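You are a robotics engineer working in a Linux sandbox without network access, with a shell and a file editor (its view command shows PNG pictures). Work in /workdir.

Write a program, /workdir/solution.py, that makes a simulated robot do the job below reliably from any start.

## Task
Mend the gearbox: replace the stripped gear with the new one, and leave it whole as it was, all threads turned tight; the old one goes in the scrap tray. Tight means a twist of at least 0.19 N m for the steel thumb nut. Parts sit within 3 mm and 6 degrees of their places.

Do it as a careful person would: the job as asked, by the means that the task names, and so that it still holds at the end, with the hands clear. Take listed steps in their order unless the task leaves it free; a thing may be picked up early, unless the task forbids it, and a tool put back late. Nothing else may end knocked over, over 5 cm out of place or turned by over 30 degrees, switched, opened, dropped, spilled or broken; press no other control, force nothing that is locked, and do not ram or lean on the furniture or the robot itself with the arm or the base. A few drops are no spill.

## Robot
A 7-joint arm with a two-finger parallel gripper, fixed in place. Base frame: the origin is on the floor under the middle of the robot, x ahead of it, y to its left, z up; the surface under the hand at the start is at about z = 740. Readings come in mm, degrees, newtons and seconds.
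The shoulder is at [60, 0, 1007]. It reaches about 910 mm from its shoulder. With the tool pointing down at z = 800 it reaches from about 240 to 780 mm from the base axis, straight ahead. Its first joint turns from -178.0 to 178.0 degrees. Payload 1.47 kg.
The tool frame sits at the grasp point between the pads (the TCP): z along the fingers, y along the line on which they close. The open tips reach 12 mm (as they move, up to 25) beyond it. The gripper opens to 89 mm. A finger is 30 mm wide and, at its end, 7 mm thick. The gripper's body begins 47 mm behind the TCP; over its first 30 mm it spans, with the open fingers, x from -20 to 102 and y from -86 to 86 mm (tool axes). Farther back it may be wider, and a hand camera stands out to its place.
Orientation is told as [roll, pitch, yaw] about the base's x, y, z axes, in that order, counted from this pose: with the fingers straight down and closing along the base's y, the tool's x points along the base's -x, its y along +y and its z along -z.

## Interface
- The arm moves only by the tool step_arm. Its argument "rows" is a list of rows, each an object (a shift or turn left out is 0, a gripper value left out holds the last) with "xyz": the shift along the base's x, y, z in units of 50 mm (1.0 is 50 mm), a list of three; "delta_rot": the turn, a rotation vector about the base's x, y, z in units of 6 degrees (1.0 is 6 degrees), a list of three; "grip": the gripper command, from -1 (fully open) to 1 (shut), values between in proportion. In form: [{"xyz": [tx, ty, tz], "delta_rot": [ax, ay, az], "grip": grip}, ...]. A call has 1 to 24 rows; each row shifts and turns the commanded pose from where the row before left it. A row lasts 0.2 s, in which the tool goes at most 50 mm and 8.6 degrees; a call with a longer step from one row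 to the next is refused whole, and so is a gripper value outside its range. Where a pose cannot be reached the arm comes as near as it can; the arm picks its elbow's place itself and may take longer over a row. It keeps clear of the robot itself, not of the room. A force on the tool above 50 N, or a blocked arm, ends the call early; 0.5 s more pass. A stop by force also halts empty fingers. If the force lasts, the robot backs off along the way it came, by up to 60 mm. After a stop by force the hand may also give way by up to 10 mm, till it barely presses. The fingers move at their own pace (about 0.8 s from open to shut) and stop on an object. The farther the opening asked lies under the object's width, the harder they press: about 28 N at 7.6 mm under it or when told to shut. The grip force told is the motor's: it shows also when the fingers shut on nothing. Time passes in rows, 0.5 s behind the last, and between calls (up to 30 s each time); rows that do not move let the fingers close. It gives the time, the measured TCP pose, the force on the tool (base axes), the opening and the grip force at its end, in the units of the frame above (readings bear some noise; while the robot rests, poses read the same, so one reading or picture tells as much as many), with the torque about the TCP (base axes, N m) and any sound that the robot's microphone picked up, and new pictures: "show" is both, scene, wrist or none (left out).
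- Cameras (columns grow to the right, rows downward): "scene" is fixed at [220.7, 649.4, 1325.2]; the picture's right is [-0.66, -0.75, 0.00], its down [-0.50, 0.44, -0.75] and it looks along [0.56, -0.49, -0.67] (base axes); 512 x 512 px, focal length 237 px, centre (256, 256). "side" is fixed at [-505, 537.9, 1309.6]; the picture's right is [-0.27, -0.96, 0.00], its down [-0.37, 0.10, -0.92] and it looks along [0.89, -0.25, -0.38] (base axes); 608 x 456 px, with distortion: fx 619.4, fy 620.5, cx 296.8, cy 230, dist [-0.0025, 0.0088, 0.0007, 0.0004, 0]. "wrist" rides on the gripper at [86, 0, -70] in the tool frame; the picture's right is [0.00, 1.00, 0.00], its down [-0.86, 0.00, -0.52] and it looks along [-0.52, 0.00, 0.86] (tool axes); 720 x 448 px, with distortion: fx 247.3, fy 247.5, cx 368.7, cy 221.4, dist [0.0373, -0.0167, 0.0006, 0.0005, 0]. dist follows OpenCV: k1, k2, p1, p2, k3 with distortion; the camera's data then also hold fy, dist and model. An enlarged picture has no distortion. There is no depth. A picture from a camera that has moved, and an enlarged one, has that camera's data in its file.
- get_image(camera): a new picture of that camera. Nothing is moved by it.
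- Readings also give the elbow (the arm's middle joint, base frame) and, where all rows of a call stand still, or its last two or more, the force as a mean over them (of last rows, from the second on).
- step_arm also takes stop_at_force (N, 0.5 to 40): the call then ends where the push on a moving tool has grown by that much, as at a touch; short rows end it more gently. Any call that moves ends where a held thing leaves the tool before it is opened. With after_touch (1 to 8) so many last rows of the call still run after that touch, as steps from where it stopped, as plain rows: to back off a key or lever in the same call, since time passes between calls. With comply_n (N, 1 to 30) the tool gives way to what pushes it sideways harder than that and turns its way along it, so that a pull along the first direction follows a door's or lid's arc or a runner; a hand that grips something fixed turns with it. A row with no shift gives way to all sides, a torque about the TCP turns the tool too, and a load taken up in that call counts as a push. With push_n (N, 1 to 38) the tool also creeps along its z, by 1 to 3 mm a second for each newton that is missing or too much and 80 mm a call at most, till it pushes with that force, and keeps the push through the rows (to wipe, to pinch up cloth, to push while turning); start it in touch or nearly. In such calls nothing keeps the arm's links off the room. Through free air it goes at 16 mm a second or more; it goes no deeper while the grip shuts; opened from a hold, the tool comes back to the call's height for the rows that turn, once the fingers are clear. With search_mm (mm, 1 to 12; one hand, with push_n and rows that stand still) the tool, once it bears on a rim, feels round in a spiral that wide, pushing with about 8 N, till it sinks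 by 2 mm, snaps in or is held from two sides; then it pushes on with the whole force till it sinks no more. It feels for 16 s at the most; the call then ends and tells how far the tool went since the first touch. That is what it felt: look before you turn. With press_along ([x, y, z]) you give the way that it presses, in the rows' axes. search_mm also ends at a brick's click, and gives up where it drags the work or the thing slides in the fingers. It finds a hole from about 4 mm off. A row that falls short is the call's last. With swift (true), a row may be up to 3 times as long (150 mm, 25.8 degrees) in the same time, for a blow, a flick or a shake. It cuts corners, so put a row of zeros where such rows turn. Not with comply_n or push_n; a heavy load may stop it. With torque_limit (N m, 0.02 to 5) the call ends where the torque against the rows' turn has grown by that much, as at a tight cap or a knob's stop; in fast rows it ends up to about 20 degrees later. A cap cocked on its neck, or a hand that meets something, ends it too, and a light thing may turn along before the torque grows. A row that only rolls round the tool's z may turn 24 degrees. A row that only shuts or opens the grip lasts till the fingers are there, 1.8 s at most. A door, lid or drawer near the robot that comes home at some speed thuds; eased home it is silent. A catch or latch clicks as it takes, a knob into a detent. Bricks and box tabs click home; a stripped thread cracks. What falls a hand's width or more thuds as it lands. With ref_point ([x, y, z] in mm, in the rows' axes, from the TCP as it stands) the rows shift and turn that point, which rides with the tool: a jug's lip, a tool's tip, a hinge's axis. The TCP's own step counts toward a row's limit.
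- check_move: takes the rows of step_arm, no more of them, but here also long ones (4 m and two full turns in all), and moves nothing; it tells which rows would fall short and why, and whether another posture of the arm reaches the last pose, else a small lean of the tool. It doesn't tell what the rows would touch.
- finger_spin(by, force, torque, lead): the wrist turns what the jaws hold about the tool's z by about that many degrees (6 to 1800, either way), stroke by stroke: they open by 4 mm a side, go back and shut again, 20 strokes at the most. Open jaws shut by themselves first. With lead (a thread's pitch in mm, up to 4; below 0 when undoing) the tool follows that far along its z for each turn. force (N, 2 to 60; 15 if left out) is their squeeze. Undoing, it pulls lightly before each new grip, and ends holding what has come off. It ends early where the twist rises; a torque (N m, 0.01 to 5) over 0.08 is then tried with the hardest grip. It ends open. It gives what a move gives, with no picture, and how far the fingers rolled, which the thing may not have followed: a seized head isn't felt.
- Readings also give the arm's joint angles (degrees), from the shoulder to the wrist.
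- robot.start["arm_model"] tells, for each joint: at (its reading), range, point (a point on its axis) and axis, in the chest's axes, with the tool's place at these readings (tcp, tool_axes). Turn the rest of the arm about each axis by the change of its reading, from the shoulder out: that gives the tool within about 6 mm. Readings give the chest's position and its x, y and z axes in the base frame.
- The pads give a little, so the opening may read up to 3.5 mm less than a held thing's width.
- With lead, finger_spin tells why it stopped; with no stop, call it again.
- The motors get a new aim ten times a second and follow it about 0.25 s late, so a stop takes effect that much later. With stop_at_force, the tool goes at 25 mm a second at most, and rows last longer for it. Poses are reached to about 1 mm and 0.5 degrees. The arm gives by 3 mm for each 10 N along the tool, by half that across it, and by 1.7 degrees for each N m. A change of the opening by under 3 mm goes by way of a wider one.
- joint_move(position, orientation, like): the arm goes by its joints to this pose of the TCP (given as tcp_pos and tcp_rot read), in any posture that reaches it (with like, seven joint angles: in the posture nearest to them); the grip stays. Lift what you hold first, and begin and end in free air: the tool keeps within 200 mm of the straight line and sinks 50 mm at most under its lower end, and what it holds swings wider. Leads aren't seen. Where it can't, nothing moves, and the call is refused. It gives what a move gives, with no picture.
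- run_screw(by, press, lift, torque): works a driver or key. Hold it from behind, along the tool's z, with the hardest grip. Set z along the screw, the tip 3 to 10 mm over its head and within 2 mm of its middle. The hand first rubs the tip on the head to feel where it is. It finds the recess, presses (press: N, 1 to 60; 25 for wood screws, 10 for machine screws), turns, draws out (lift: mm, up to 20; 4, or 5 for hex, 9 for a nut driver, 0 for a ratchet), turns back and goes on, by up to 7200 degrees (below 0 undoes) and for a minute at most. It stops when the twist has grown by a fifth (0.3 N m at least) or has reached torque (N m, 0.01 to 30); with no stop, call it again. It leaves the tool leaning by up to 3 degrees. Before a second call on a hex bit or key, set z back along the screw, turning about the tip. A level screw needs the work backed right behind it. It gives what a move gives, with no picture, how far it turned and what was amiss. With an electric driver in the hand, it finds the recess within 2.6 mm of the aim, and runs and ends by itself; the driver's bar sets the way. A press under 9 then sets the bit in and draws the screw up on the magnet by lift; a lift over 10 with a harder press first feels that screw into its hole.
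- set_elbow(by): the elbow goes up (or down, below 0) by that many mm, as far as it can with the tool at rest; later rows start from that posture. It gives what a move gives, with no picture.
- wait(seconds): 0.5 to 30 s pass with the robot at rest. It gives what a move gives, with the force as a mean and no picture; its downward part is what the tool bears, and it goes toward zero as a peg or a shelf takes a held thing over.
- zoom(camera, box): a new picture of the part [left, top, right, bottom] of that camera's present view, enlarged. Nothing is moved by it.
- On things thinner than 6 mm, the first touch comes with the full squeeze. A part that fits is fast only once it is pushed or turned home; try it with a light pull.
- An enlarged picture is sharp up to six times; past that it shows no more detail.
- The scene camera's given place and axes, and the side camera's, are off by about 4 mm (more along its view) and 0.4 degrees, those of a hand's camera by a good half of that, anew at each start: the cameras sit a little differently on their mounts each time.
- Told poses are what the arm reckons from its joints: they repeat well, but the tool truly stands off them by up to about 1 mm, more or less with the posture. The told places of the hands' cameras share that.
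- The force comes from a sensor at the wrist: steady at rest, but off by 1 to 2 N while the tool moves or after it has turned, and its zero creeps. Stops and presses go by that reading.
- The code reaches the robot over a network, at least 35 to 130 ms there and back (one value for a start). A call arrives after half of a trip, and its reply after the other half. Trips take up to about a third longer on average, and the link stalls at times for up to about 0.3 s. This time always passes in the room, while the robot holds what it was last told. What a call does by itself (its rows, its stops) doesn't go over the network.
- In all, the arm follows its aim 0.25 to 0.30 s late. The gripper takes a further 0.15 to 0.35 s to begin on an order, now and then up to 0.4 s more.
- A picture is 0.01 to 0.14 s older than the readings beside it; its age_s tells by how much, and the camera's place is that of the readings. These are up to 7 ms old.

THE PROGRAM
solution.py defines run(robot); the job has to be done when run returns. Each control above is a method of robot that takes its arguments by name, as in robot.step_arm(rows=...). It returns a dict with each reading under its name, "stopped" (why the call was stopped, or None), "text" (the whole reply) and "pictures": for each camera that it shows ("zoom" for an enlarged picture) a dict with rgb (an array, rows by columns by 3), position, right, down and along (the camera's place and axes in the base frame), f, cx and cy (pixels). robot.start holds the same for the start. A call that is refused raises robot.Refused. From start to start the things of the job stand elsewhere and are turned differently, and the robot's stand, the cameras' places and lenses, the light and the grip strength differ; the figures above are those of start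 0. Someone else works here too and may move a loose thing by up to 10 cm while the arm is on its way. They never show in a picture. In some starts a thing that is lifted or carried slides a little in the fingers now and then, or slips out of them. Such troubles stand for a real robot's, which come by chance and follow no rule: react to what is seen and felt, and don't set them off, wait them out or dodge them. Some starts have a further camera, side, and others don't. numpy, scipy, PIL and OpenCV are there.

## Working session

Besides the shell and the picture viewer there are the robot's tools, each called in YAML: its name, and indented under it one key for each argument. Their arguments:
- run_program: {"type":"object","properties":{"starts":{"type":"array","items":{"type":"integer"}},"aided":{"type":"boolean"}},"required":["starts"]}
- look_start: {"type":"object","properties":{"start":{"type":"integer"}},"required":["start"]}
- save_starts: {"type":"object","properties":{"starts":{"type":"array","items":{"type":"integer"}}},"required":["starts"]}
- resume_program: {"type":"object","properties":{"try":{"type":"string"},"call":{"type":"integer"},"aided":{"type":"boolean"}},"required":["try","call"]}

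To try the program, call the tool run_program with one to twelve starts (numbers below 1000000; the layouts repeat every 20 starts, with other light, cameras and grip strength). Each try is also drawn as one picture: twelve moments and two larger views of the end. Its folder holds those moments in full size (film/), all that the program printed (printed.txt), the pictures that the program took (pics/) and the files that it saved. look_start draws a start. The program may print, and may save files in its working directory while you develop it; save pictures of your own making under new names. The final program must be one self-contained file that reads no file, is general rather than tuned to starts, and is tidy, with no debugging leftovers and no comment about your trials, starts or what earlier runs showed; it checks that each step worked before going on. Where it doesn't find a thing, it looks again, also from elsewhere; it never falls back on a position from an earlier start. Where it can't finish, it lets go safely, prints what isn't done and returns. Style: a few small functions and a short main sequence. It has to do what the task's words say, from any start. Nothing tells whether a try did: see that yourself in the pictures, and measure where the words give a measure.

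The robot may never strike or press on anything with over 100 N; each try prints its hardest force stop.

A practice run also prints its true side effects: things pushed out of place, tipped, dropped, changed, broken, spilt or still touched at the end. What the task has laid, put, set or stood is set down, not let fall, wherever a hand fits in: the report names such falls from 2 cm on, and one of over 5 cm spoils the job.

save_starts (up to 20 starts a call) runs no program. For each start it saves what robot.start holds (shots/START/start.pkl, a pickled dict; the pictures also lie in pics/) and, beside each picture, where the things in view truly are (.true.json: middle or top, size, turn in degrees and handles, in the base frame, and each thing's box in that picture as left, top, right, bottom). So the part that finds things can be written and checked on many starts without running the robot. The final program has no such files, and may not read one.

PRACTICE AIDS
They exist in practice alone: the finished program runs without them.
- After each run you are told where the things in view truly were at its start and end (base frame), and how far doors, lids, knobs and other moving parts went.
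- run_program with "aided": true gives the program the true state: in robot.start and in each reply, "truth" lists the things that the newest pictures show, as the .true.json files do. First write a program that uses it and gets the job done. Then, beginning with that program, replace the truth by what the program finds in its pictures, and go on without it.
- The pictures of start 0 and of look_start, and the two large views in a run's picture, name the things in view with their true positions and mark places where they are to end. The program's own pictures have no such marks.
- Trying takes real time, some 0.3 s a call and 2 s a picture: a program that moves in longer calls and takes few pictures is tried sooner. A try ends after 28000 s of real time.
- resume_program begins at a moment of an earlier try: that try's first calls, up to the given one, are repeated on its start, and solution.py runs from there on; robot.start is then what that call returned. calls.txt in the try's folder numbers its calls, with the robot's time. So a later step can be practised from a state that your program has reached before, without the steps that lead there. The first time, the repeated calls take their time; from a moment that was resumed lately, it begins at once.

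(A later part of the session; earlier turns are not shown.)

View /workdir/my/m.png

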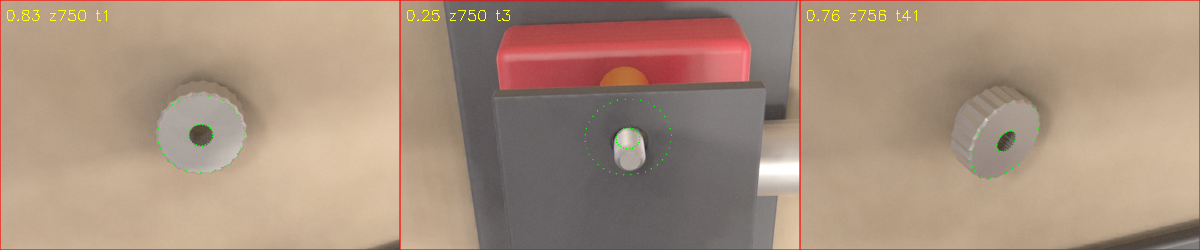

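```bash
cd /workdir && wc -l src/*.py && cat src/f_job.py
```

```text
  116 src/a_geom.py
   79 src/b_parts.py
  287 src/c_vision.py
  144 src/d_find.py
  188 src/e_hand.py
  303 src/f_job.py
  278 src/g_steps.py
   56 src/z_dev.py
 1451 total
# ---------------------------------------------------------------- finding, taking and laying down parts

SEEN = 0.55
CLEARANCE = 66
OVERVIEW_HEIGHT = 300


def sits(part, seat, height=1.5):
    return apart(part.pose.p, seat.p) < 2.5 and abs(part.pose.p[2] - seat.p[2]) < height and part.pose.tilt < 4


def plain_grip(kind):
    """The hand's pose on a part."""
    return Pose((kind.tips + TIPS) * UP)


def pitched_grip(kind, quarters, angle):
    """The hand's pose on a wheel that has tumbled by some quarter turns, pitched about the line on which the jaws close."""
    return Pose(kind.waists[quarters] * UP, rotation([0, angle, 0])) @ Pose((TIPS - 7) * UP)


class Job:
    """What is known of the gearbox and its parts, and the ways of handling a part."""

    def __init__(self, robot):
        self.hand = Hand(robot)
        self.box = self.bench = self.gear_seat = None
        self.inside = Pose()  # which way round the gears lie in the box
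        self.held = self.grasp = None
        self.nuts = [Part("thumb nut", NUT) for _ in STUDS]
        self.cover, self.tray = Part("cover", COVER), Part("scrap tray", TRAY)
        self.old, self.new = Part("stripped gear", GEAR), Part("new gear", GEAR)

    def above(self, pose, extra=0):
        """The hand's pose over a place, high enough to carry a part across the gearbox."""
        return within_reach(upright([*pose.p[:2], self.box.p[2] + CLEARANCE + extra], pose.yaw))

    def go(self, goal, opening=None):
        """Up, across and gently down to the goal. The wrist makes its wide turns over the gearbox, where there is room."""
        hand, stops = self.hand, []
        if abs(wrist_angle(goal) - hand.wrist) > 35:
            stops = [self.above(with_wrist(self.box.p, np.clip(angle, -170, 170))) for angle in (hand.wrist, wrist_angle(goal))]
        if stops or apart(hand.aim.p, goal.p) > 8:
            up, over = self.above(hand.aim), self.above(goal)
            stops = [up] * int(up.p[2] > hand.aim.p[2] + 2) + stops + [over] * int(over.p[2] > goal.p[2] + 2)
        if goal.p[2] > self.above(goal).p[2] - 10:
            hand.move(*stops, goal, opening=opening)
        else:
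            hand.move(*stops or [hand.aim], opening=opening)
            hand.move(goal, pace=10, stop_at_force=10)

    def hover(self, pose, extra=0):
        """Go to look down on a place, with the fingers out of the view unless they hold something."""
        self.go(self.above(pose, extra), None if self.held else OPEN)

    def overview(self, place):
        """Pictures all round from high over a place."""
        self.hand.raise_elbow(with_wrist([*place[:2], BENCH + OVERVIEW_HEIGHT], np.copysign(135, self.hand.wrist)))
        if not self.held:
            self.hand.grip(44)
        return self.hand.look_round()

    def survey_bench(self):
        """Map the bench anew. If the gearbox has moved, so has all that is on it."""
        self.hover(with_wrist(self.box.p, np.clip(self.hand.wrist, -170, 170)), 110)
        pictures, closed = self.overview(self.box.p), sits(self.cover, self.box)
        box, score = fit_box(pictures[1::2], LID if closed else BOX_EDGES, self.box.p)
        log('refind', box.p - self.box.p, wrap(box.yaw - self.box.yaw, 180), score); keep('refind', [pictures, self.box])
        if score > 0.4:
            shift = Pose(box.p).at_height(self.box.p[2]).spun(self.box.yaw + wrap(box.yaw - self.box.yaw, 180)) @ self.box.inv()
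            for part in (self.cover, *self.nuts):
                if closed and part.pose.p[2] > self.box.p[2] - 2:
                    part.pose = shift @ part.pose
            self.box = shift @ self.box
        self.bench = Bench(pictures, self.box @ (-BOX_HEIGHT * UP))

    def easiest(self, poses):
        return max(poses, key=lambda pose: self.bench.ease(pose, self.hand.wrist))

    def facing(self, part, pose):
        """The part's pose, turned and shifted so that the hand can best see it and get at it."""
        if part.kind is TRAY:
            return self.easiest(spun(pose, 360, 15)) @ Pose([35, 0, 0])
        if part.kind is COVER:
            return pose if abs(wrist_angle(pose)) < 160 else pose.spun(180)
        points = joined(self.box @ self.inside @ BOX_EDGES, self.cover.pose @ RIB, *(other.edges for other in self.others(part)))[:, 0]
        costs = {}
        for turn in range(0, 360, 90 if part.on_rim else 15):
            for shift in (0, -8, 8):
                way = pose.spun(turn) @ Pose([shift, 0, 0])
                clashes = in_the_way((way @ Pose(part.kind.tips * UP)).inv() @ points, part.shape.grip + 11)
                costs[way] = abs(wrist_angle(way)) > 165, clashes, part.on_rim and turn > 0, abs(shift)
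        return self.easiest([way for way in costs if costs[way] == min(costs.values())])

    def others(self, part):
        return [other for other in (*self.nuts, self.cover, self.old, self.new, self.tray) if other is not part and other.pose]

    def look_for(self, part, place, margin):
        """A picture of a place, in which the part's look-alikes and what the hand holds are blanked."""
        alike = [other for other in self.others(part) if other is self.held or other.kind is part.kind
                 or (part.kind is NUT and other.kind is GEAR and self.handy(other))]
        if self.held:
            self.held.pose = self.hand.pose @ self.grasp
        return without(self.hand.look(place, margin), [other.hull for other in alike])

    def sees(self, part, guess, reach=25):
        """Whether the part shows near the guess from where the hand is; if so, its pose is noted."""
        kind = part.kind
        picture = self.look_for(part, guess @ (kind.top * UP), kind.size[0] / 2 + reach)
        pose, score, quarters = fit_any_way(picture, kind, guess, reach)
        log('sees', part.name, pose.p, pose.p - guess.p, 'tilt', pose.tilt, 'score', score, 'TUMBLED' * quarters); keep('sees', [part.name, picture, guess, reach, pose, score])
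        if score < SEEN:
            return False
        for level in [self.bench.z] + [self.box.p[2]] * (kind is COVER):
            if pose.tilt < 3.5 and -5.5 < pose.p[2] - level < (5 if quarters else 2.5):
                pose = upright([*pose.p[:2], level], pose.yaw)
                pose = pose if quarters else fit_exactly(picture, kind, pose, 3)
        if kind is COVER and abs(wrap(pose.yaw - part.pose.yaw)) > 90:
            pose = pose.spun(180)
        part.pose, part.lost, part.quarters = pose, False, quarters
        return True

    def guesses(self, part):
        """Where a part may be: where it was, anywhere round that, or anywhere on the bench."""
        if part.pose:
            yield part.pose
            for wrist in (-60, 60):
                yield from self.guesses_round(part, with_wrist(part.pose.p, wrist).at_height(self.bench.z))
        else:
            yield from self.bench.hints(part.kind)[:1]
        self.survey_bench()
        yield from self.bench.hints(part.kind)

    def guesses_round(self, part, near):
        self.hover(near, 110)
        picture = self.look_for(part, near.p, 150)
        guess, score = scan(picture, part.kind, near)
        hulls = [self.box @ joined(HOUSING, PLATE)] + [other.hull for other in self.others(part) if other.kind.waists]
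        return [guess] * int(score > 0.3) + small_things(without(picture, hulls), near)

    def locate(self, part):
        """Find a part, and leave the hand over it. What shows at an unexpected height is looked at again."""
        for guess in self.guesses(part):
            for _ in range(3):
                self.hover(self.facing(part, guess) @ Pose(70 * UP))
                if not self.sees(part, guess):
                    break
                if abs(part.pose.p[2] - guess.p[2]) < 6:
                    return part.pose
                guess = part.pose
        raise Failed(f"the {part.name} cannot be found")

    def reach_for(self, part, pose):
        """Bring the open jaws round a part, with the hand turned as `pose` is."""
        hand, goal = self.hand, within_reach(pose @ plain_grip(part.kind))
        goal = goal.moved(pose.R[:, 2] * 0.2 * slant(goal, pose))
        self.go(goal.moved(pose.R[:, 2] * 22), part.shape.grip + 11)
        if hand.feel(goal.p - hand.aim.p, 5, 3.5) and np.linalg.norm(hand.pose.p - goal.p) > 2.5:
            raise Failed(f"something is in the way of the {part.name}")

    def pick(self, part):
        """Grip and lift a part that has just been seen. What resists is put back."""
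        hand, pose = self.hand, part.pose
        self.reach_for(part, self.facing(part, pose if pose.tilt > 3 else upright(pose.p, pose.yaw)))
        by_its_faces = part.on_rim and abs(wrap(hand.aim.yaw - pose.yaw, 180)) > 45
        hand.grip(SHUT)
        hand.expect(NUT.top if by_its_faces else part.shape.grip)
        grasp = hand.pose.inv() @ pose
        self.held, self.grasp = part, grasp if part.on_rim else grasp.spun(wrap(grasp.yaw, part.kind.period) - grasp.yaw)
        if hand.feel(20 * UP, 10, 3):
            hand.feel((pose @ grasp.inv()).p - hand.aim.p)
            hand.let_go()
            self.held = None
            raise Failed(f"the {part.name} did not come up")

    def notice_loss(self):
        """If the fingers have shut, what they held lies somewhere below."""
        if self.held and self.hand.opening < 5:
            print(f"The {self.held.name} has slipped out of the fingers.")
            pose = self.hand.pose @ self.grasp
            self.held.pose, self.held.lost, self.held = upright([*pose.p[:2], self.bench.z], pose.yaw), True, None

    def check_grasp(self):
        """See how the held part sits in the fingers now; tells whether that could be made out."""
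        self.notice_loss()
        if not self.held:
            raise Failed("the hand is empty")
        hand, kind, expected = self.hand, self.held.kind, self.hand.pose @ self.grasp
        picture = hand.look(expected @ kind.outline, 12)
        pose, score = fit_held(picture, kind, expected)
        log('grasp', self.held.name, expected.inv() @ pose.p, 'slant', slant(pose, expected), 'score', score); keep('grasp', [self.held.name, picture, expected, 10, pose, score])
        if score < SEEN or self.held.quarters:
            return False
        if slant(pose, expected) < 1.5 and abs(pose.p[2] - expected.p[2]) < 1.2:
            pose = fit_exactly(picture, kind, Pose([*pose.p[:2], expected.p[2]], expected.R), 1.5)
        self.grasp = hand.pose.inv() @ pose
        log('  ->', self.grasp.p, self.grasp.yaw)
        return True

    def carrying(self, pose, yaw, period):
        """The hand's pose, as near to `yaw` as turning by whole periods allows, that has the held part at `pose`."""
        turn = wrap(yaw - (pose @ self.grasp.inv()).yaw)
        return pose.spun(period * round(turn / period)) @ self.grasp.inv()

    def lower(self, goal, beyond=4):
        """Let the hand down until it touches, and tell how far it then is above the goal."""
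        hand = self.hand
        fall = hand.aim.p[2] - goal.p[2]
        if not (fall > 22 and hand.feel((6 - fall) * UP, 4, 4)):
            hand.feel((goal.p[2] - beyond - hand.aim.p[2]) * UP)
        log('lower', hand.pose.p - goal.p)
        if hand.opening < 5:
            raise Failed("the hand is empty")
        return hand.pose.p[2] - goal.p[2]

    def release(self):
        """Let go of the held part, draw back, and see where it stays."""
        hand, part = self.hand, self.held
        part.pose = hand.pose @ self.grasp
        hand.let_go()
        self.held = None
        hand.move(hand.aim.moved(20 * UP), pace=15)
        self.hover(hand.aim)
        if not self.sees(part, part.pose):
            self.locate(part)

    def lay(self, place, leeway):
        """Set the held part down at a place whose height is known to within `leeway`; tells whether it was free."""
        period = 360 if self.held.kind is COVER else 1
        self.go(self.carrying(place, place.yaw, period).moved(36 * UP))
        if not self.check_grasp():
            leeway += 20
        goal = self.carrying(place, place.yaw, period)
        if slant(goal, self.hand.aim) > 1:
            self.hand.move(goal.moved(36 * UP))
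        if abs(self.lower(goal, leeway + 3)) > leeway:
            return False
        self.release()
        return True

    def park(self):
        """Set the held part down on a free piece of the mat."""
        part = self.held
        for _ in range(4):
            place = self.bench.free_place(part.kind.size, self.hand.aim, self.others(part))
            if self.lay(place, 3):
                return
            self.bench.taken |= self.bench.area(place @ part.kind.outline)
        raise Failed(f"there is no room for the {part.name}")

    def turn_over(self):
        """Turn the held nut or gear the right way up by quarter turns, resting it on top of the gearbox for each new grip."""
        hand, part, kind = self.hand, self.held, self.held.kind
        rest = self.box @ Pose(RIB_HEIGHT * UP if kind is NUT else self.inside @ WHEEL_SEAT @ (GEAR.top * UP))
        self.go((rest @ self.grasp.inv()).moved(25 * UP))
        for quarters in range(part.quarters, -1, -1):
            self.lower(rest @ self.grasp.inv())
            hand.grip(hand.opening + 7)
            self.held, part.pose, part.quarters, part.lost = None, rest, quarters, True
            hand.move(rest @ (pitched_grip(kind, quarters, -35) if quarters else plain_grip(kind)))
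            hand.grip(SHUT)
            hand.expect(part.shape.grip)
            self.held, self.grasp = part, (pitched_grip(kind, quarters - 1, 55) if quarters else plain_grip(kind)).inv()
            hand.move(hand.aim.moved(25 * UP), (rest @ self.grasp.inv()).moved(20 * UP), pace=15)

    def handy(self, part):
        """Whether a part stands flat on the mat, where the upright hand can get at it."""
        flat = not (part.lost or part.quarters) and part.pose.tilt < 1 and abs(part.pose.p[2] - self.bench.z) < 1
        return flat and overreach(part.pose.moved(35 * UP)) <= 0

    def put_on_mat(self, part):
        """See to it that the hand is empty and the part stands handy."""
        if self.held:
            self.park()
        for _ in range(4):
            if not self.handy(part):
                self.locate(part)
            if self.handy(part):
                return
            self.pick(part)
            if part.quarters and abs(self.grasp.yaw) < 45:
                self.turn_over()
            self.park()
        raise Failed(f"the {part.name} does not stay flat on the mat")

    def fetch(self, part):
        """Take a part squarely in hand."""
        self.locate(part)
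        self.put_on_mat(part)
        self.pick(part)

    def insert(self, seat, yaw, period, depth):
        """Bring the held part down on the pins of its seat, which are `depth` high; tell how far it stays above it."""
        hand, overhang = self.hand, 70 * (self.held.kind is COVER)
        self.go(self.carrying(seat, yaw, period) @ Pose([-overhang, 0, depth + 18]))
        if not self.check_grasp() or self.grasp.tilt > (3 if self.held.kind is NUT else 10):
            raise Failed(f"the {self.held.name} sits askew in the fingers")
        goal = self.carrying(seat, yaw, period)
        hand.move(goal.moved((depth + 9) * UP), goal.moved((depth + 4) * UP), pace=20)
        if self.lower(goal) > depth - 2 and self.held.kind is not NUT:
            hand.send([row()] * 3, push_n=6, search_mm=3)
            log('search', hand.pose.p - goal.p)
        return goal
```

```bash
cd /workdir && cat src/g_steps.py src/z_dev.py build.sh xres.py
```

```text
# ---------------------------------------------------------------- the steps of the job

STROKE = 286
LEAD = PITCH * STROKE / 360
SNUG, TIGHT, FIRM = 0.17, 0.2, 0.3


def calibrate(hand, box):
    """Learn how the camera sits on its mount by seeing the nuts from all sides and touching the cover's rib."""
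    hand.move(with_wrist(box @ (85 * UP), np.copysign(135, hand.wrist)), opening=89)
    hand.mount_error, sights = Pose(), []
    for picture in hand.look_round([box @ stud @ (NUT.top * UP) for stud in STUDS], 24):
        for stud in STUDS:
            if fit_loose(picture, NUT, box @ stud, 12)[1] > 0.45:
                seen = picture["camera"].inv() @ fit_exactly(picture, NUT, box @ stud, 12) @ (NUT.top * UP)
                sights.append((picture["camera"], seen / np.linalg.norm(seen), stud @ (NUT.top * UP)))
    if len(sights) < 6:
        raise Failed("the thumb nuts do not show")

    def unpack(x):
        return Pose(hand.mount.R.T @ [x[0], x[1], 0], rotation(x[2:5])), box.moved(x[5:8], UP * x[8])

    def misses(x):
        error, pose = unpack(x)
        off = [np.cross((camera @ error).inv() @ (pose @ top), ray) for camera, ray, top in sights]
        return np.concatenate([np.ravel(off) / 0.15, x[:2] / 2.5, x[2:5] / 0.2])

    fit = least_squares(misses, np.zeros(9), loss="soft_l1", f_scale=2)
    log('calib', fit.x, len(sights), fit.fun.std() * .15)
    error, box = unpack(fit.x)
    hand.move(Pose(box @ ((RIB_HEIGHT + TIPS + 9) * UP), hand.aim.R), opening=SHUT)
    if np.median(abs(fit.fun)) > 3 or not hand.feel(-20 * UP):
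        raise Failed("the gearbox is not where it seemed to be")
    lift = hand.pose.p[2] - TIPS - RIB_HEIGHT - box.p[2]
    log('touch', lift, box.p[2] + lift)
    hand.mount_error = error.moved(hand.mount.R.T @ UP * lift)
    return box.moved(UP * lift)


def find_gearbox(job):
    hand = job.hand
    pictures = list(dict(hand.robot.start["pictures"], wrist=hand.look()).values())
    for hint in gearbox_hints(pictures):
        pictures = job.overview(hint); keep('over', pictures)
        box, score = fit_box(pictures[2:], CLOSED_BOX, [*hint[:2], BENCH + BOX_HEIGHT])
        if score > 0.5:
            box = calibrate(hand, box)
            job.box = job.cover.pose = min(spun(box, 360, 180), key=lambda pose: abs(wrist_angle(pose)))
            job.bench = Bench(pictures, box @ (-BOX_HEIGHT * UP))
            for nut, stud in zip(job.nuts, STUDS):
                nut.pose = job.box @ stud
            return
    raise Failed("the gearbox does not show")


def grip_nut(job, nut, guess, wrist):
    """Bring the open jaws round a nut that is on its stud."""
    hand = job.hand
    job.go(with_wrist(guess @ (55 * UP), wrist), NUT.grip + 11)
    picture = hand.look(guess @ NUT.outline, 10)
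    if fit_loose(picture, NUT, guess, 10)[1] < 0.45:
        job.survey_bench()
        raise Failed("the thumb nut does not show on its stud")
    nut.pose = fit_exactly(picture, NUT, guess, 10)
    log('nut', nut.pose.p - guess.p)
    job.reach_for(nut, with_wrist(nut.pose.p, wrist))


def unscrew(job, nut, seat):
    """Undo a nut stroke by stroke, until a light pull lifts it off."""
    hand = job.hand
    grip_nut(job, nut, nut.pose, STROKE / 2)
    for _ in range(14):
        rise = np.clip(seat.p[2] + THREAD_LENGTH - nut.pose.p[2], 0, LEAD)
        hand.send([grip_row(SHUT)] + roll_rows(STROKE, rise))
        nut.pose = nut.pose.moved(rise * UP)
        hand.expect(NUT.grip)
        turning = Pose(nut.pose @ plain_grip(NUT).p, hand.aim.R)
        if nut.pose.p[2] - seat.p[2] > THREAD_LENGTH - 1 and not hand.feel(12 * UP, 4, 1):
            job.held, job.grasp = nut, plain_grip(NUT).inv()
            return
        hand.send(hand.path([turning], 5) + [grip_row(NUT.grip + 9)] + roll_rows(-STROKE))
    raise Failed("the thumb nut does not come off")


def take_off_nut(job, index):
    nut, seat = job.nuts[index], job.box @ STUDS[index]
    if not job.held and sits(nut, seat, THREAD_LENGTH + 2):
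        unscrew(job, nut, seat)
    job.put_on_mat(nut)


def take_off_cover(job):
    job.put_on_mat(job.cover)


def survey_gears(job):
    """Look into the open gearbox and note its pose and that of the middle gear's seat."""
    view = job.easiest([job.box.spun(90), job.box.spun(-90)])
    job.hover(view @ Pose([40, 0, 0]))
    picture = job.hand.look(job.box @ PLATE - 10 * UP, 10); keep('open', [picture, job.box])
    box, score, seat = fit_open_box(picture, job.box, 10)
    if score < 0.45:
        job.survey_bench()
        raise Failed("the gears do not show")
    job.box, job.gear_seat = upright(box.p, job.box.yaw + wrap(box.yaw - job.box.yaw, 180)), seat
    job.inside = job.box.inv() @ box


def scrap_old_gear(job):
    if job.held is not job.old:
        if not job.old.pose:
            survey_gears(job)
            job.old.pose = job.gear_seat
        job.locate(job.old)
        job.pick(job.old)
    tray, floor = job.locate(job.tray), job.bench.z + TRAY_FLOOR - MAT_THICKNESS / 2  # on the mat or beside it
    if not job.lay(upright(tray.at_height(floor).p, job.hand.aim.yaw), 9):
        raise Failed("the tray's floor is not where it shows")
    if any(abs(tray.inv() @ job.old.pose.p) > [40, 32, 18]):
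        raise Failed("the stripped gear is not in the tray")


def fit_new_gear(job):
    hand = job.hand
    job.put_on_mat(job.new)
    survey_gears(job)
    job.fetch(job.new)
    goal = job.insert(job.gear_seat, job.box.yaw, GEAR.period, GEAR.top)
    for swing in (2, -4, 7, -10, 14, -18, 18, -18, 9):
        if not 2 < hand.pose.p[2] - goal.p[2] < 12:
            break
        hand.send([row(-UP)] + roll_rows(swing, step=0.7))
        job.lower(goal)
    if abs(hand.pose.p[2] - goal.p[2]) > 2:
        raise Failed("the new gear does not go in")
    job.release()
    if not sits(job.new, job.gear_seat):
        raise Failed("the new gear is not seated")


def fit_cover(job):
    job.put_on_mat(job.cover)
    survey_gears(job)
    job.fetch(job.cover)
    goal = job.insert(job.box, job.box.yaw, 360, 4 + STUD_HEIGHT)
    if abs(job.hand.pose.p[2] - goal.p[2]) > 2:
        raise Failed("the cover does not go on")
    job.release()
    if not sits(job.cover, job.box):
        raise Failed("the cover is not seated")


def find_stud(job, index):
    """The exact seat of a nut, from a look straight down on its stud."""
    seat = job.box @ STUDS[index]
    job.hover(job.easiest([job.box.spun(180 * index + turn) for turn in (-40, 0, 40)]))
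    picture = job.hand.look(seat.p, 12); keep('stud', [picture, seat])
    view = TopView(picture, seat @ (STUD_HEIGHT * UP), 12, 0.1)
    pose, score = refine(view, STUD_TOP, search(view, STUD_TOP, [seat], 6)[0], [1, 1, 0, 0, 0, 0], (3, 2, 2))
    log('stud', pose.p - seat.p, score)
    if score < SEEN:
        job.survey_bench()
        raise Failed("the stud does not show")
    return pose


def start_nut(job, index):
    """Set a nut on its stud and turn it under a light push; a pull shows whether the thread has caught."""
    hand, nut = job.hand, job.nuts[index]
    job.put_on_mat(nut)
    start = find_stud(job, index).moved(THREAD_LENGTH * UP)
    job.fetch(nut)
    goal = job.insert(start, with_wrist(start.p, -STROKE / 2).yaw, 1, STUD_HEIGHT - THREAD_LENGTH)
    if abs(hand.pose.p[2] - goal.p[2]) > 2.5:
        raise Failed("the thumb nut has missed its stud")
    pushed = start.moved((hand.pose.p[2] - goal.p[2] - 1.2) * UP)
    turns = [pushed.spun(-STROKE * t).moved(-LEAD * t * UP) @ start.inv() @ goal for t in np.linspace(0, 1, 10)]
    hand.send(hand.path(turns, 5))
    if not hand.feel(14 * UP, 7, 1):
        raise Failed("the thumb nut has not caught its thread")
    hand.grip(NUT.grip + 11)
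    job.held, nut.pose = None, start.moved(-LEAD * UP)


def regrip(hand, nut, opening, angle):
    """Grip a nut anew, with the wrist far enough back to turn it clockwise by `angle`; tells the twist's idle reading."""
    back = with_wrist(nut.pose @ plain_grip(NUT).p, min(hand.wrist, STROKE / 2 - angle))
    hand.send([grip_row(NUT.grip + 9)] + hand.path([upright(back.p, hand.aim.yaw), back], 5))
    idle = hand.twist
    hand.grip(opening)
    hand.expect(NUT.grip)
    return idle


def turn_firmly(hand, nut):
    """Turn a nut on in small steps till it is firm or the pads slip; tells the most twist (N m) that it steadily bore."""
    twists = [regrip(hand, nut, SHUT, 60)]
    for step in range(40):
        hand.send(roll_rows(-2))
        twists.append(hand.twist)
        loose, slipping = step > 6 and max(twists) - twists[0] < SNUG / 2, step > 24 and max(twists[-3:]) < max(twists)
        if loose or slipping or min(twists[-2:]) - twists[0] >= FIRM:
            break
    hand.grip(NUT.grip + 11)
    twists = np.subtract(twists, np.linspace(twists[0], hand.twist, len(twists)))
    log('tight', np.minimum(twists[1:], twists[:-1]).max(), 'peak', twists.max(), 'steps', len(twists), 'idle', hand.twist)
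    return np.minimum(twists[1:], twists[:-1]).max()


def tighten_nut(job, index):
    """Run a nut down with a lighter grip, then turn it tight slowly with the full one."""
    hand, nut, seat = job.hand, job.nuts[index], job.box @ STUDS[index]
    grip_nut(job, nut, nut.pose, np.clip(hand.wrist, -STROKE / 2, STROKE / 2))
    for _ in range(24):
        regrip(hand, nut, NUT.grip - 6, STROKE)
        snug = hand.send(roll_rows(-STROKE, -LEAD), torque_limit=SNUG)
        nut.pose = nut.pose.at_height(max(seat.p[2], nut.pose.p[2] - PITCH * (hand.wrist + STROKE / 2) / 360))
        twist = turn_firmly(hand, nut) if snug or nut.pose.p[2] <= seat.p[2] else 0
        if twist >= TIGHT:
            break
    else:
        raise Failed("the thumb nut does not get tight")
    job.hover(hand.aim)
    if not (job.sees(nut, nut.pose) and abs(nut.pose.p[2] - seat.p[2]) < 2):
        raise Failed("the thumb nut is not down on the cover")
    print(f"Thumb nut {index + 1} is tightened to {twist:.2f} N m.")


STEPS = [
    ("find the gearbox", find_gearbox),
    ("find the new gear", lambda job: job.locate(job.new)),
    ("find the scrap tray", lambda job: job.locate(job.tray)),
    ("take off the first nut", lambda job: take_off_nut(job, 0)),
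    ("take off the second nut", lambda job: take_off_nut(job, 1)),
    ("take off the cover", take_off_cover),
    ("lay the stripped gear in the scrap tray", scrap_old_gear),
    ("fit the new gear", fit_new_gear),
    ("fit the cover", fit_cover),
    ("start the first nut", lambda job: start_nut(job, 0)),
    ("tighten the first nut", lambda job: tighten_nut(job, 0)),
    ("start the second nut", lambda job: start_nut(job, 1)),
    ("tighten the second nut", lambda job: tighten_nut(job, 1)),
]


def attempt(job, name, step):
    for _ in range(5):
        try:
            step(job)
            return True
        except (Failed, job.hand.robot.Refused) as trouble:
            print(f"{name}: {trouble}"); log('TROUBLE', trouble)
            job.notice_loss()
    return False


def stand_clear(job):
    """Lay down whatever is still held, and lift the open hand away."""
    if job.held:
        attempt(job, "lay down the part in hand", lambda job: job.held and job.park())
    if job.held:
        job.hand.feel(-150 * UP, 4, 3)
    job.hand.let_go()
    job.hand.feel(20 * UP, 8, 4)
    job.hand.send(job.hand.path([within_reach(job.hand.aim.moved(100 * UP))], 35))


def run(robot):
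    """Do the steps in order. A failed one ends the job, unless it only leaves the stripped gear outside of the tray."""
    job, undone = Job(robot), [name for name, _ in STEPS]
    for name, step in STEPS:
        if attempt(job, name, step):
            undone.remove(name)
        elif not (step is scrap_old_gear and job.old.pose and not sits(job.old, job.gear_seat)):
            break
    stand_clear(job)
    print("Not done: " + "; ".join(undone) if undone else "The gearbox is mended.")


# ---- development harness
import pickle as _pk, io as _io, base64 as _b64, zlib as _zl
np.set_printoptions(precision=2, suppress=True, linewidth=200)
_K = {}
_STATE = None
def log(*a):
    with open('log.txt', 'a') as f: print('   ', *[round(float(x), 2) if isinstance(x, (float, np.floating)) else x for x in a], file=f)
def _plain(x):
    if type(x).__name__ in ('Pose', 'Bench'): return {'_cls': type(x).__name__, **_plain(dict(x.__dict__))}
    if isinstance(x, dict): return {k: _plain(v) for k, v in x.items()}
    if isinstance(x, list): return [_plain(v) for v in x]
    return x
def keep(k, v): _K.setdefault(k, []).append(_plain(v))
class _Spy:
    def __init__(s, r): s._r = r; s.start = r.start; s.Refused = r.Refused; s.n = 0
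    def __getattr__(s, name):
        if name.startswith('__'): raise AttributeError(name)
        def call(**k):
            rep = getattr(s._r, name)(**k); s.n += 1
            with open('log.txt', 'a') as f:
                if 'tcp_pos' in rep:
                    extra = [l for l in rep['text'].split('\n') if not l.startswith(('t:', 'tcp_', 'ft_', 'mom', 'grip', 'finger_f', 'joint', 'elbow', 'chest', 'mean f'))]
                    extra = ['TOUCH' if 'force on the tool changed by as much as was asked' in e else e[:260] for e in extra]
                    print(s.n, 't%.0f' % rep['t'], *rep['tcp_pos'], '|', *rep['tcp_rot'], 'F', *rep['ft_force'], 'Mz', rep['moment'][2], 'w', rep['gripper_width'], round(rep['finger_force']), 'q7', round(rep['joint angles'][6]), *[f'{a[:6]}={b}' for a, b in k.items() if a not in ('rows', 'position', 'like', 'orientation')], *extra, file=f)
            return rep
        return call
_NAMES = 'Pose Bench Part Job Hand GEAR NUT COVER TRAY'.split()
class _P(_pk.Pickler):
    def persistent_id(s, o):
        if type(o) is _Spy: return 'robot'
        for n in _NAMES:
            if o is globals()[n]: return n
_attempt = attempt
def attempt(job, name, step):
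    n = job.hand.robot.n; log('=====', name, 'after call', n)
    job.hand.lens = dict(job.hand.lens, rgb=job.hand.lens['rgb'] * 0)
    b = _io.BytesIO(); _P(b).dump((job, name, n)); open(f'state_{n}.txt', 'w').write(_b64.b64encode(_zl.compress(b.getvalue())).decode())
    if name == _STOP: raise _Stop
    return _attempt(job, name, step)
class _Stop(Exception): pass
_STOP = None
_run = run
def run(robot):
    global Job, STEPS
    spy = _Spy(robot)
    try:
        if _STATE:
            u = _pk.Unpickler(_io.BytesIO(_zl.decompress(_b64.b64decode(_STATE)))); u.persistent_load = lambda n: spy if n == 'robot' else globals()[n]
            job, name, spy.n = u.load()
            STEPS = STEPS[[s[0] for s in STEPS].index(name):]
            Job.__init__ = lambda self, robot: self.__dict__.update(job.__dict__)
        _run(spy)
    except _Stop: pass
    finally: _pk.dump(_K, open('data.pkl', 'wb'))
#!/bin/bash
# build.sh [dev [statefile|- [stop-step]]]
cd /workdir; python3 - "$@" <<'P'
import glob,sys,re
fs=sorted(glob.glob('src/[a-y]_*.py'))
s='\n\n\n'.join(open(f).read().strip() for f in fs)+'\n'
if 'dev' in sys.argv:
    s+=open('src/z_dev.py').read()
    if len(sys.argv)>2 and sys.argv[2]!='-': s+='_STATE = %r\n'%open(sys.argv[2]).read()
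    if len(sys.argv)>3: s+='_STOP = %r\n'%sys.argv[3]
else:
    s=re.sub(r"(?m)^ *(if .*: )?(log|keep)\(.*\n","",s); s=re.sub(r"; (log|keep)\(.*","",s)
open('solution.py','w').write(s); compile(s,'solution.py','exec')
P
date

_attempt3 = attempt
def attempt(job, name, step):
    global _LOST
    if _LOST:
        hand = job.hand; hand.now = hand.robot.start; hand.aim = hand.pose
        p = eval('job.' + _LOST); _LOST = None
        p.pose, p.lost, job.held = upright([*hand.pose.p[:2], job.bench.z], hand.pose.yaw), True, None
    return _attempt3(job, name, step)
_attempt4 = attempt
def attempt(job, name, step):
    if not hasattr(job, 'inside'): job.inside = Pose().spun(180 * ((job.box.inv() @ job.gear_seat.p)[0] > 0))
    return _attempt4(job, name, step)
```

```bash
cd /workdir && cat src/e_hand.py src/a_geom.py src/b_parts.py
```

```text
# ---------------------------------------------------------------- the hand

WRIST_HEIGHT, WRIST_OFFSET, ARM_LENGTH = 247, 76, 643
SHUT, OPEN = 0, 60
TIPS = 25.0


def azimuth(p):
    return bearing((p - SHOULDER).T)


def wrist_angle(pose):
    """The last joint's angle at a pose of the hand, with the elbow up."""
    return wrap(azimuth(pose.p) - 180 - pose.yaw)


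def with_wrist(p, angle):
    return upright(p, azimuth(np.array(p)) - 180 - angle)


def lean_of(pose):
    return turn_between(upright(pose.p, pose.yaw), pose)


def overreach(pose):
    """By how much the wrist would lie beyond the arm's length."""
    back = np.cross(pose.R[:, 2], polar(WRIST_OFFSET, azimuth(pose.p) + 90))
    return np.linalg.norm(pose @ (UP * WRIST_HEIGHT) + back - SHOULDER) - ARM_LENGTH


def within_reach(pose):
    """The pose, or if that is too far, the same place of the pads with the hand leaning back."""
    pads, leaned = pose @ (-20 * UP), pose
    for angle in range(1, 41):
        if overreach(leaned) > 0:
            leaned = Pose(pads, rotation(polar(angle, azimuth(pose.p) - 90)) @ pose.R) @ Pose(20 * UP)
    return leaned


def in_the_way(points, opening):
    """How many of the points, given from between the finger tips, lie in the path of the fingers as they come down."""
    x, y, z = points.T
    return np.sum((z > -2) & (abs(x) < 19) & (abs(y) < opening / 2 + 11 + 0.7 * np.maximum(z - 12, 0)))


def row(shift=(0, 0, 0), turn=(0, 0, 0)):
    return {"xyz": [float(v) / 50 for v in shift], "delta_rot": [float(v) / 6 for v in turn]}


def grip_row(opening):
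    return {"grip": float(np.clip(1 - opening / 44.4, -1, 1))}


def even_rows(count, shift, turn=(0, 0, 0)):
    """A move in even rows, each a whole number of the arm's 0.1 mm steps."""
    count = max(1, int(np.ceil(count)))
    return [row(step, np.divide(turn, count)) for step in np.diff(np.linspace(0, shift, count + 1).round(1), axis=0)]


def roll_rows(angle, rise=0.0, step=23.9):
    """Rows that turn the upright hand anticlockwise, as seen from above."""
    return even_rows(abs(angle) / step, UP * rise, UP * angle)


def hand_mask(picture, mount, opening):
    """1 for the pixels that the hand leaves free."""
    free = np.ones(picture["rgb"].shape[:2], np.uint8)
    inner, tip = opening / 2 - 0.5, -np.interp(opening, [25, 43, 60, 89], [TIPS, 24, 21, 12]) - 0.5
    pad = [(x, inner + y, tip + z) for x in (-15.5, 15.5) for y in (0, 9) for z in (0, 45)]
    link = [(x, y, z) for x in (-15.5, 15.5) for y, z in ((inner, tip + 15), (inner + 13, tip + 15), (inner, 47), (90, 47))]
    body = [(x, y, 45) for x in (-30, 20) for y in (0, 70)]
    for corners in (pad, link, body):
        for side in (1, -1):
            blank(free, pixels(picture, mount, np.multiply(corners, [1, side, 1])))
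    return free


class Hand:
    """The gripper. Its frame lies in the TCP, with z up, y along the jaws' travel and the camera on the side of -x."""

    def __init__(self, robot):
        self.robot, self.now = robot, robot.start
        self.aim = self.pose
        self.lens = robot.start["pictures"]["wrist"]
        self.mount = self.pose.inv() @ camera_pose(self.lens)
        self.mount_error = Pose()

    @property
    def pose(self):
        return Pose(self.now["tcp_pos"], Rotation.from_euler("xyz", self.now["tcp_rot"], degrees=True).as_matrix())

    @property
    def opening(self):
        return self.now["gripper_width"]

    @property
    def twist(self):
        return self.now["moment"][2]

    @property
    def wrist(self):
        joint = self.now["joint angles"][6]
        return joint + wrap(wrist_angle(self.aim) - joint)

    def send(self, rows, **options):
        """Run rows and keep track of the commanded pose. Tells whether they were stopped."""
        for first in range(0, len(rows), 24):
            self.now = self.robot.step_arm(rows=rows[first:first + 24], **options)
            for done in rows[first:first + 24]:
                done = {**row(), **done}
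                self.aim = self.aim.moved(np.multiply(done["xyz"], 50), np.multiply(done["delta_rot"], 6))
            astray = np.linalg.norm(self.pose.p - self.aim.p) > 5 or np.linalg.norm(turn_between(self.aim, self.pose)) > 2
            if not self.now["stopped"] and (astray or np.linalg.norm(self.pose.p - self.aim.p) > 1.2): log('off', self.pose.p - self.aim.p, turn_between(self.aim, self.pose))
            if self.now["stopped"] or astray or "push_n" in options:
                self.aim = self.pose
            if self.now["stopped"]:
                return True
        return False

    def path(self, goals, pace):
        """Rows through the goals, turning the way that keeps the wrist off its end stop."""
        rows, here, wrist = [], self.aim, self.wrist
        for goal in goals:
            spin = wrap(azimuth(goal.p) - azimuth(here.p)) + wrist - wrist_angle(goal)
            shift, lean, sway = goal.p - here.p, lean_of(here), lean_of(goal) - lean_of(here)
            rate = 23.9 if np.allclose([shift, lean, sway], 0, atol=1e-6) else 8
            count = int(np.ceil(max(np.linalg.norm(shift) / pace, (abs(spin) + np.linalg.norm(sway)) / rate, 1)))
            poses = [upright(here.p, here.yaw + spin * t).moved(shift * t, lean + sway * t) for t in np.linspace(0, 1, count + 1)]
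            rows += [row(b.p.round(1) - a.p.round(1), turn_between(a, b)) for a, b in zip(poses, poses[1:])]
            here, wrist = goal, wrist_angle(goal)
        return rows

    def move(self, *goals, opening=None, pace=35, **options):
        rows = self.path(goals, pace)
        if opening is not None:
            rows[0].update(grip_row(opening))
        if self.send(rows + [row()], **options) or np.linalg.norm(self.pose.p - goals[-1].p) > 6:
            self.send([row()])
            self.aim = self.pose
            raise Failed("a move was cut short")

    def feel(self, shift, force=4, pace=1.5):
        """Move gently until something resists; tells whether it did."""
        return self.send(even_rows(np.linalg.norm(shift) / pace, shift), stop_at_force=force)

    def grip(self, opening):
        self.send([grip_row(opening)])

    def let_go(self):
        self.grip(self.opening + 10)

    def expect(self, width):
        """Make sure that the shut jaws hold something of this width; otherwise let go."""
        if abs(self.opening - width) > 4:
            self.let_go()
            raise Failed("the grip has missed")

    def raise_elbow(self, goal):
        """Go to a free, upright pose in the plain posture, with the elbow up."""
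        like = [float(azimuth(goal.p)), 0, 0, 105, 0, 75, float(wrist_angle(goal))]
        goal = Pose(goal.p.round(1), goal.R)
        self.now = self.robot.joint_move(position=goal.p.tolist(), orientation=[0, 0, float(goal.yaw)], like=like)
        self.aim = goal if np.linalg.norm(self.pose.p - goal.p) < 3 else self.pose

    def annotate(self, picture):
        """Add the camera's corrected pose and the part of the picture that the hand leaves free."""
        return dict(picture, camera=camera_pose(picture) @ self.mount_error,
                    free=hand_mask(picture, self.mount @ self.mount_error, self.opening))

    def look(self, points=None, margin=0):
        """A picture from the hand's camera, enlarged to the given points and a margin round them."""
        if points is None:
            return self.annotate(self.robot.get_image(camera="wrist")["pictures"]["wrist"])
        points = np.reshape(points, (-1, 1, 3)) + polar(margin, np.arange(0, 360, 45))
        size = np.array(self.lens["rgb"].shape[1::-1])
        uv = np.clip(pixels(self.lens, self.pose @ self.mount @ self.mount_error, points).reshape(-1, 2), 0, size)
        half = np.maximum(np.ptp(uv, axis=0) / 2, size / 12)
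        middle = np.clip((uv.max(0) + uv.min(0)) / 2, half, size - half)
        box = np.rint([middle - half, middle + half]).astype(int).ravel().tolist()
        return self.annotate(self.robot.zoom(camera="wrist", box=box)["pictures"]["zoom"])

    def look_round(self, points=None, margin=0):
        """Four pictures, a quarter turn of the wrist apart."""
        pictures, turn = [self.look(points, margin)], np.sign(self.wrist) * 90
        for _ in range(3):
            self.send(roll_rows(turn) + [row()])
            pictures.append(self.look(points, margin))
        return pictures
"""Replace the stripped gear of the gearbox.

The thumb nuts and the cover are taken off and parked on the mat, the old gear is laid in the scrap tray, the new one
is meshed in, and cover and nuts go back on. Parts are located by fitting their outlines to the hand camera's pictures.
Lengths are in mm, angles in degrees. A part's frame lies in the middle of its underside, with z up.
"""
from collections import namedtuple

import cv2
import numpy as np
from scipy.optimize import least_squares
from scipy.spatial.transform import Rotation

UP = np.array([0.0, 0.0, 1.0])


class Failed(Exception):
    """A step did not work."""


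# ---------------------------------------------------------------- geometry

class Pose:
    """A rigid placement; `a @ b` chains poses or maps points."""

    def __init__(self, p=(0, 0, 0), R=np.eye(3)):
        self.p, self.R = np.array(p, float), np.array(R, float)

    def __matmul__(self, other):
        if isinstance(other, Pose):
            return Pose(self @ other.p, self.R @ other.R)
        return np.asarray(other, float) @ self.R.T + self.p

    def inv(self):
        return Pose(-self.p @ self.R, self.R.T)

    def moved(self, shift, turn=(0, 0, 0)):
        """Shifted along, and turned about its own origin round, the base axes."""
        return Pose(self.p + shift, rotation(turn) @ self.R)

    def spun(self, angle):
        """Turned about its own z."""
        return Pose(self.p, self.R @ rotation(UP * angle))

    def at_height(self, z):
        return Pose([*self.p[:2], z], self.R)

    @property
    def yaw(self):
        return bearing(self.R[:, 0])

    @property
    def tilt(self):
        return np.degrees(np.arccos(np.clip(self.R[2, 2], -1, 1)))


def rotation(vector):
    return Rotation.from_rotvec(np.array(vector, float), degrees=True).as_matrix()


def turn_between(a, b):
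    return Rotation.from_matrix(b.R @ a.R.T).as_rotvec(degrees=True)


def slant(a, b):
    """The angle between the z axes of two poses."""
    return (a.inv() @ b).tilt


def upright(p, yaw=0.0):
    return Pose(p, rotation(UP * yaw))


def wrap(angle, period=360):
    return (angle + period / 2) % period - period / 2


def bearing(v):
    return np.degrees(np.arctan2(v[1], v[0]))


def polar(radius, angle, z=0.0):
    a = np.radians(angle)
    return np.stack(np.broadcast_arrays(radius * np.cos(a), radius * np.sin(a), z), -1).astype(float)


def apart(a, b):
    """Level distance between two points."""
    return np.hypot(a[0] - b[0], a[1] - b[1])


# An outline is an array of short straight edges, each given by its two ends.

def joined(*outlines):
    return np.concatenate(outlines)


def polygon(corners, step):
    edges = []
    for a, b in zip(corners, np.roll(corners, -1, 0)):
        line = np.linspace(a, b, max(1, round(np.linalg.norm(b - a) / step)) + 1)
        edges += zip(line, line[1:])
    return np.array(edges)


def circle(radius, z, count=24):
    return polygon(polar(radius, np.arange(count) * 360 / count, z), np.inf)


def rectangle(length, width, z, step):
    return polygon(np.array([[1, 1, 1], [-1, 1, 1], [-1, -1, 1], [1, -1, 1]]) * [length / 2, width / 2, z], step)


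def toothed(count, profile, z, step):
    """A wheel's rim from the (radius, angle) corners of one tooth."""
    return polygon(np.array([polar(r, a + i * 360 / count, z) for i in range(count) for r, a in profile]), step)
# ---------------------------------------------------------------- the parts

def gear_rim(count):
    flank = [(count + rise, np.degrees(half / (count + rise))) for rise, half in ((-2.3, 1.57), (-0.44, 1.6), (1.86, 0.65))]
    return toothed(count, [(r, -a) for r, a in flank] + flank[::-1], 8, 2.5)


def knurls(radius, z):
    """Half of a thumb nut's rim."""
    rim = toothed(24, [(radius, 0), (radius - 0.5, 7.5)], z, np.inf)
    return rim[rim[..., 0].mean(1) > 2]


# The gearbox's frame is that of its cover when fitted.
STUDS = [Pose([x, 0, 4]) for x in (-69, 69)]
PINION_SEAT, GEAR_SEAT, WHEEL_SEAT = (Pose([x, 0, -18]) for x in (-44, -11.5, 33))
BOX_HEIGHT, RIB_HEIGHT, STUD_HEIGHT = 55, 18, 7
PITCH, THREAD_LENGTH = 1.0, 6.0
MAT_SIZE, MAT_THICKNESS, TRAY_FLOOR = (560, 245), 11, 4

GEAR_BORE, NUT_BORE, STUD_TOP = circle(2.7, 17, 20), circle(3.25, 14), circle(2.05, STUD_HEIGHT)
HUB = joined(circle(7.1, 17), GEAR_BORE)
NUT_RIMS = joined(knurls(12, 14), knurls(12.5, 5.5) * [-1, 1, 1])
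PLATE, RIB = rectangle(160, 54, 4, 5), rectangle(56, 14, RIB_HEIGHT, 5)
HOUSING = joined(rectangle(160, 54, -18, 5), rectangle(184, 78, -47, 5))
CLOSED_BOX = joined(PLATE, *(stud @ circle(12, 14) for stud in STUDS))
OPEN_BOX = joined(PINION_SEAT @ HUB, WHEEL_SEAT @ HUB, *(stud @ STUD_TOP[::2] for stud in STUDS))
BOX_EDGES, LID = joined(OPEN_BOX, HOUSING), joined(PLATE, RIB)

# outline: its edges as seen from above, about `top` over its underside; size: length and width; period: the turn after
# which it looks the same; grip: its width between the pads; tips: the finger tips' height on it; waists: the height of
# its wheel's middle when it lies upright, on its rim and upside down.
Kind = namedtuple("Kind", "outline top size period grip tips waists", defaults=[None] * 3)
GEAR = Kind(joined(gear_rim(20), HUB), 17, (44, 44), 18, 14.2, 9, (4, 21.7, 13))
UPTURNED_GEAR = GEAR._replace(outline=joined(gear_rim(20) + 9 * UP, GEAR_BORE, GEAR_BORE), grip=43.4)
NUT = Kind(joined(circle(11.75, 14, 36), NUT_BORE), 14, (25, 25), 1, 24.3, 2.5, (9.5, 12.2, 4.5))
COVER = Kind(joined(PLATE, *(stud @ circle(3.7, 0, 16) for stud in STUDS)), 4, (160, 54), 180, 14.1, 6)
TRAY = Kind(joined(rectangle(100, 85, 28, 3), rectangle(94, 79, 28, 8), rectangle(92, 77, TRAY_FLOOR, 10)), 28, (100, 85), 180)


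def flat_nut(quarters):
    """The bore of an upright or upturned nut and the rims whose bevels don't show from -x: far upper and near lower."""
    return joined(NUT_BORE, NUT_RIMS + (NUT.waists[quarters] - NUT.waists[0]) * UP)


def nut_on_rim(eye):
    """The edges that show from a point of a nut that lies on its rim, with its collar toward +x."""
    pose = Pose(NUT.waists[1] * UP, rotation([0, -90, 0])) @ Pose(-NUT.waists[0] * UP)
    eye, drums = pose.inv() @ eye, [(12, 5, 14, 20), (7, 0, 5, 180)]
    sides = [polar(radius, bearing(eye) + side, [z, z + 1]) for radius, bottom, top, spacing in drums
             for side in range(-90, 91, spacing) for z in np.arange(bottom + 1, top - 1, 2.5)]
    edges = joined(sides, NUT.outline, circle(11.75, 5, 36), circle(7, 0), circle(3.25, 0))
    x, y, z = (edges.mean(1) + np.arange(1.5, 40, 1.5)[:, None, None] * eye / np.linalg.norm(eye)).T
    hidden = sum((np.hypot(x, y) < radius - 0.4) & (bottom < z) & (z < top) for radius, bottom, top, _ in drums)
    return pose @ edges[~hidden.any(1)]


class Part:
    """A loose thing: the pose where it was last seen or lost, and the quarter turns by which it has tumbled over there."""

    def __init__(self, name, kind):
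        self.name, self.kind = name, kind
        self.pose, self.lost, self.quarters = None, False, 0

    @property
    def on_rim(self):
        return self.quarters == 1

    @property
    def shape(self):
        return UPTURNED_GEAR if self.kind is GEAR and self.quarters else self.kind

    @property
    def edges(self):
        return self.pose @ self.shape.outline

    @property
    def hull(self):
        return self.pose @ joined(self.shape.outline * [1.2, 1.2, 1], self.kind.outline * [1, 1, 0])
```

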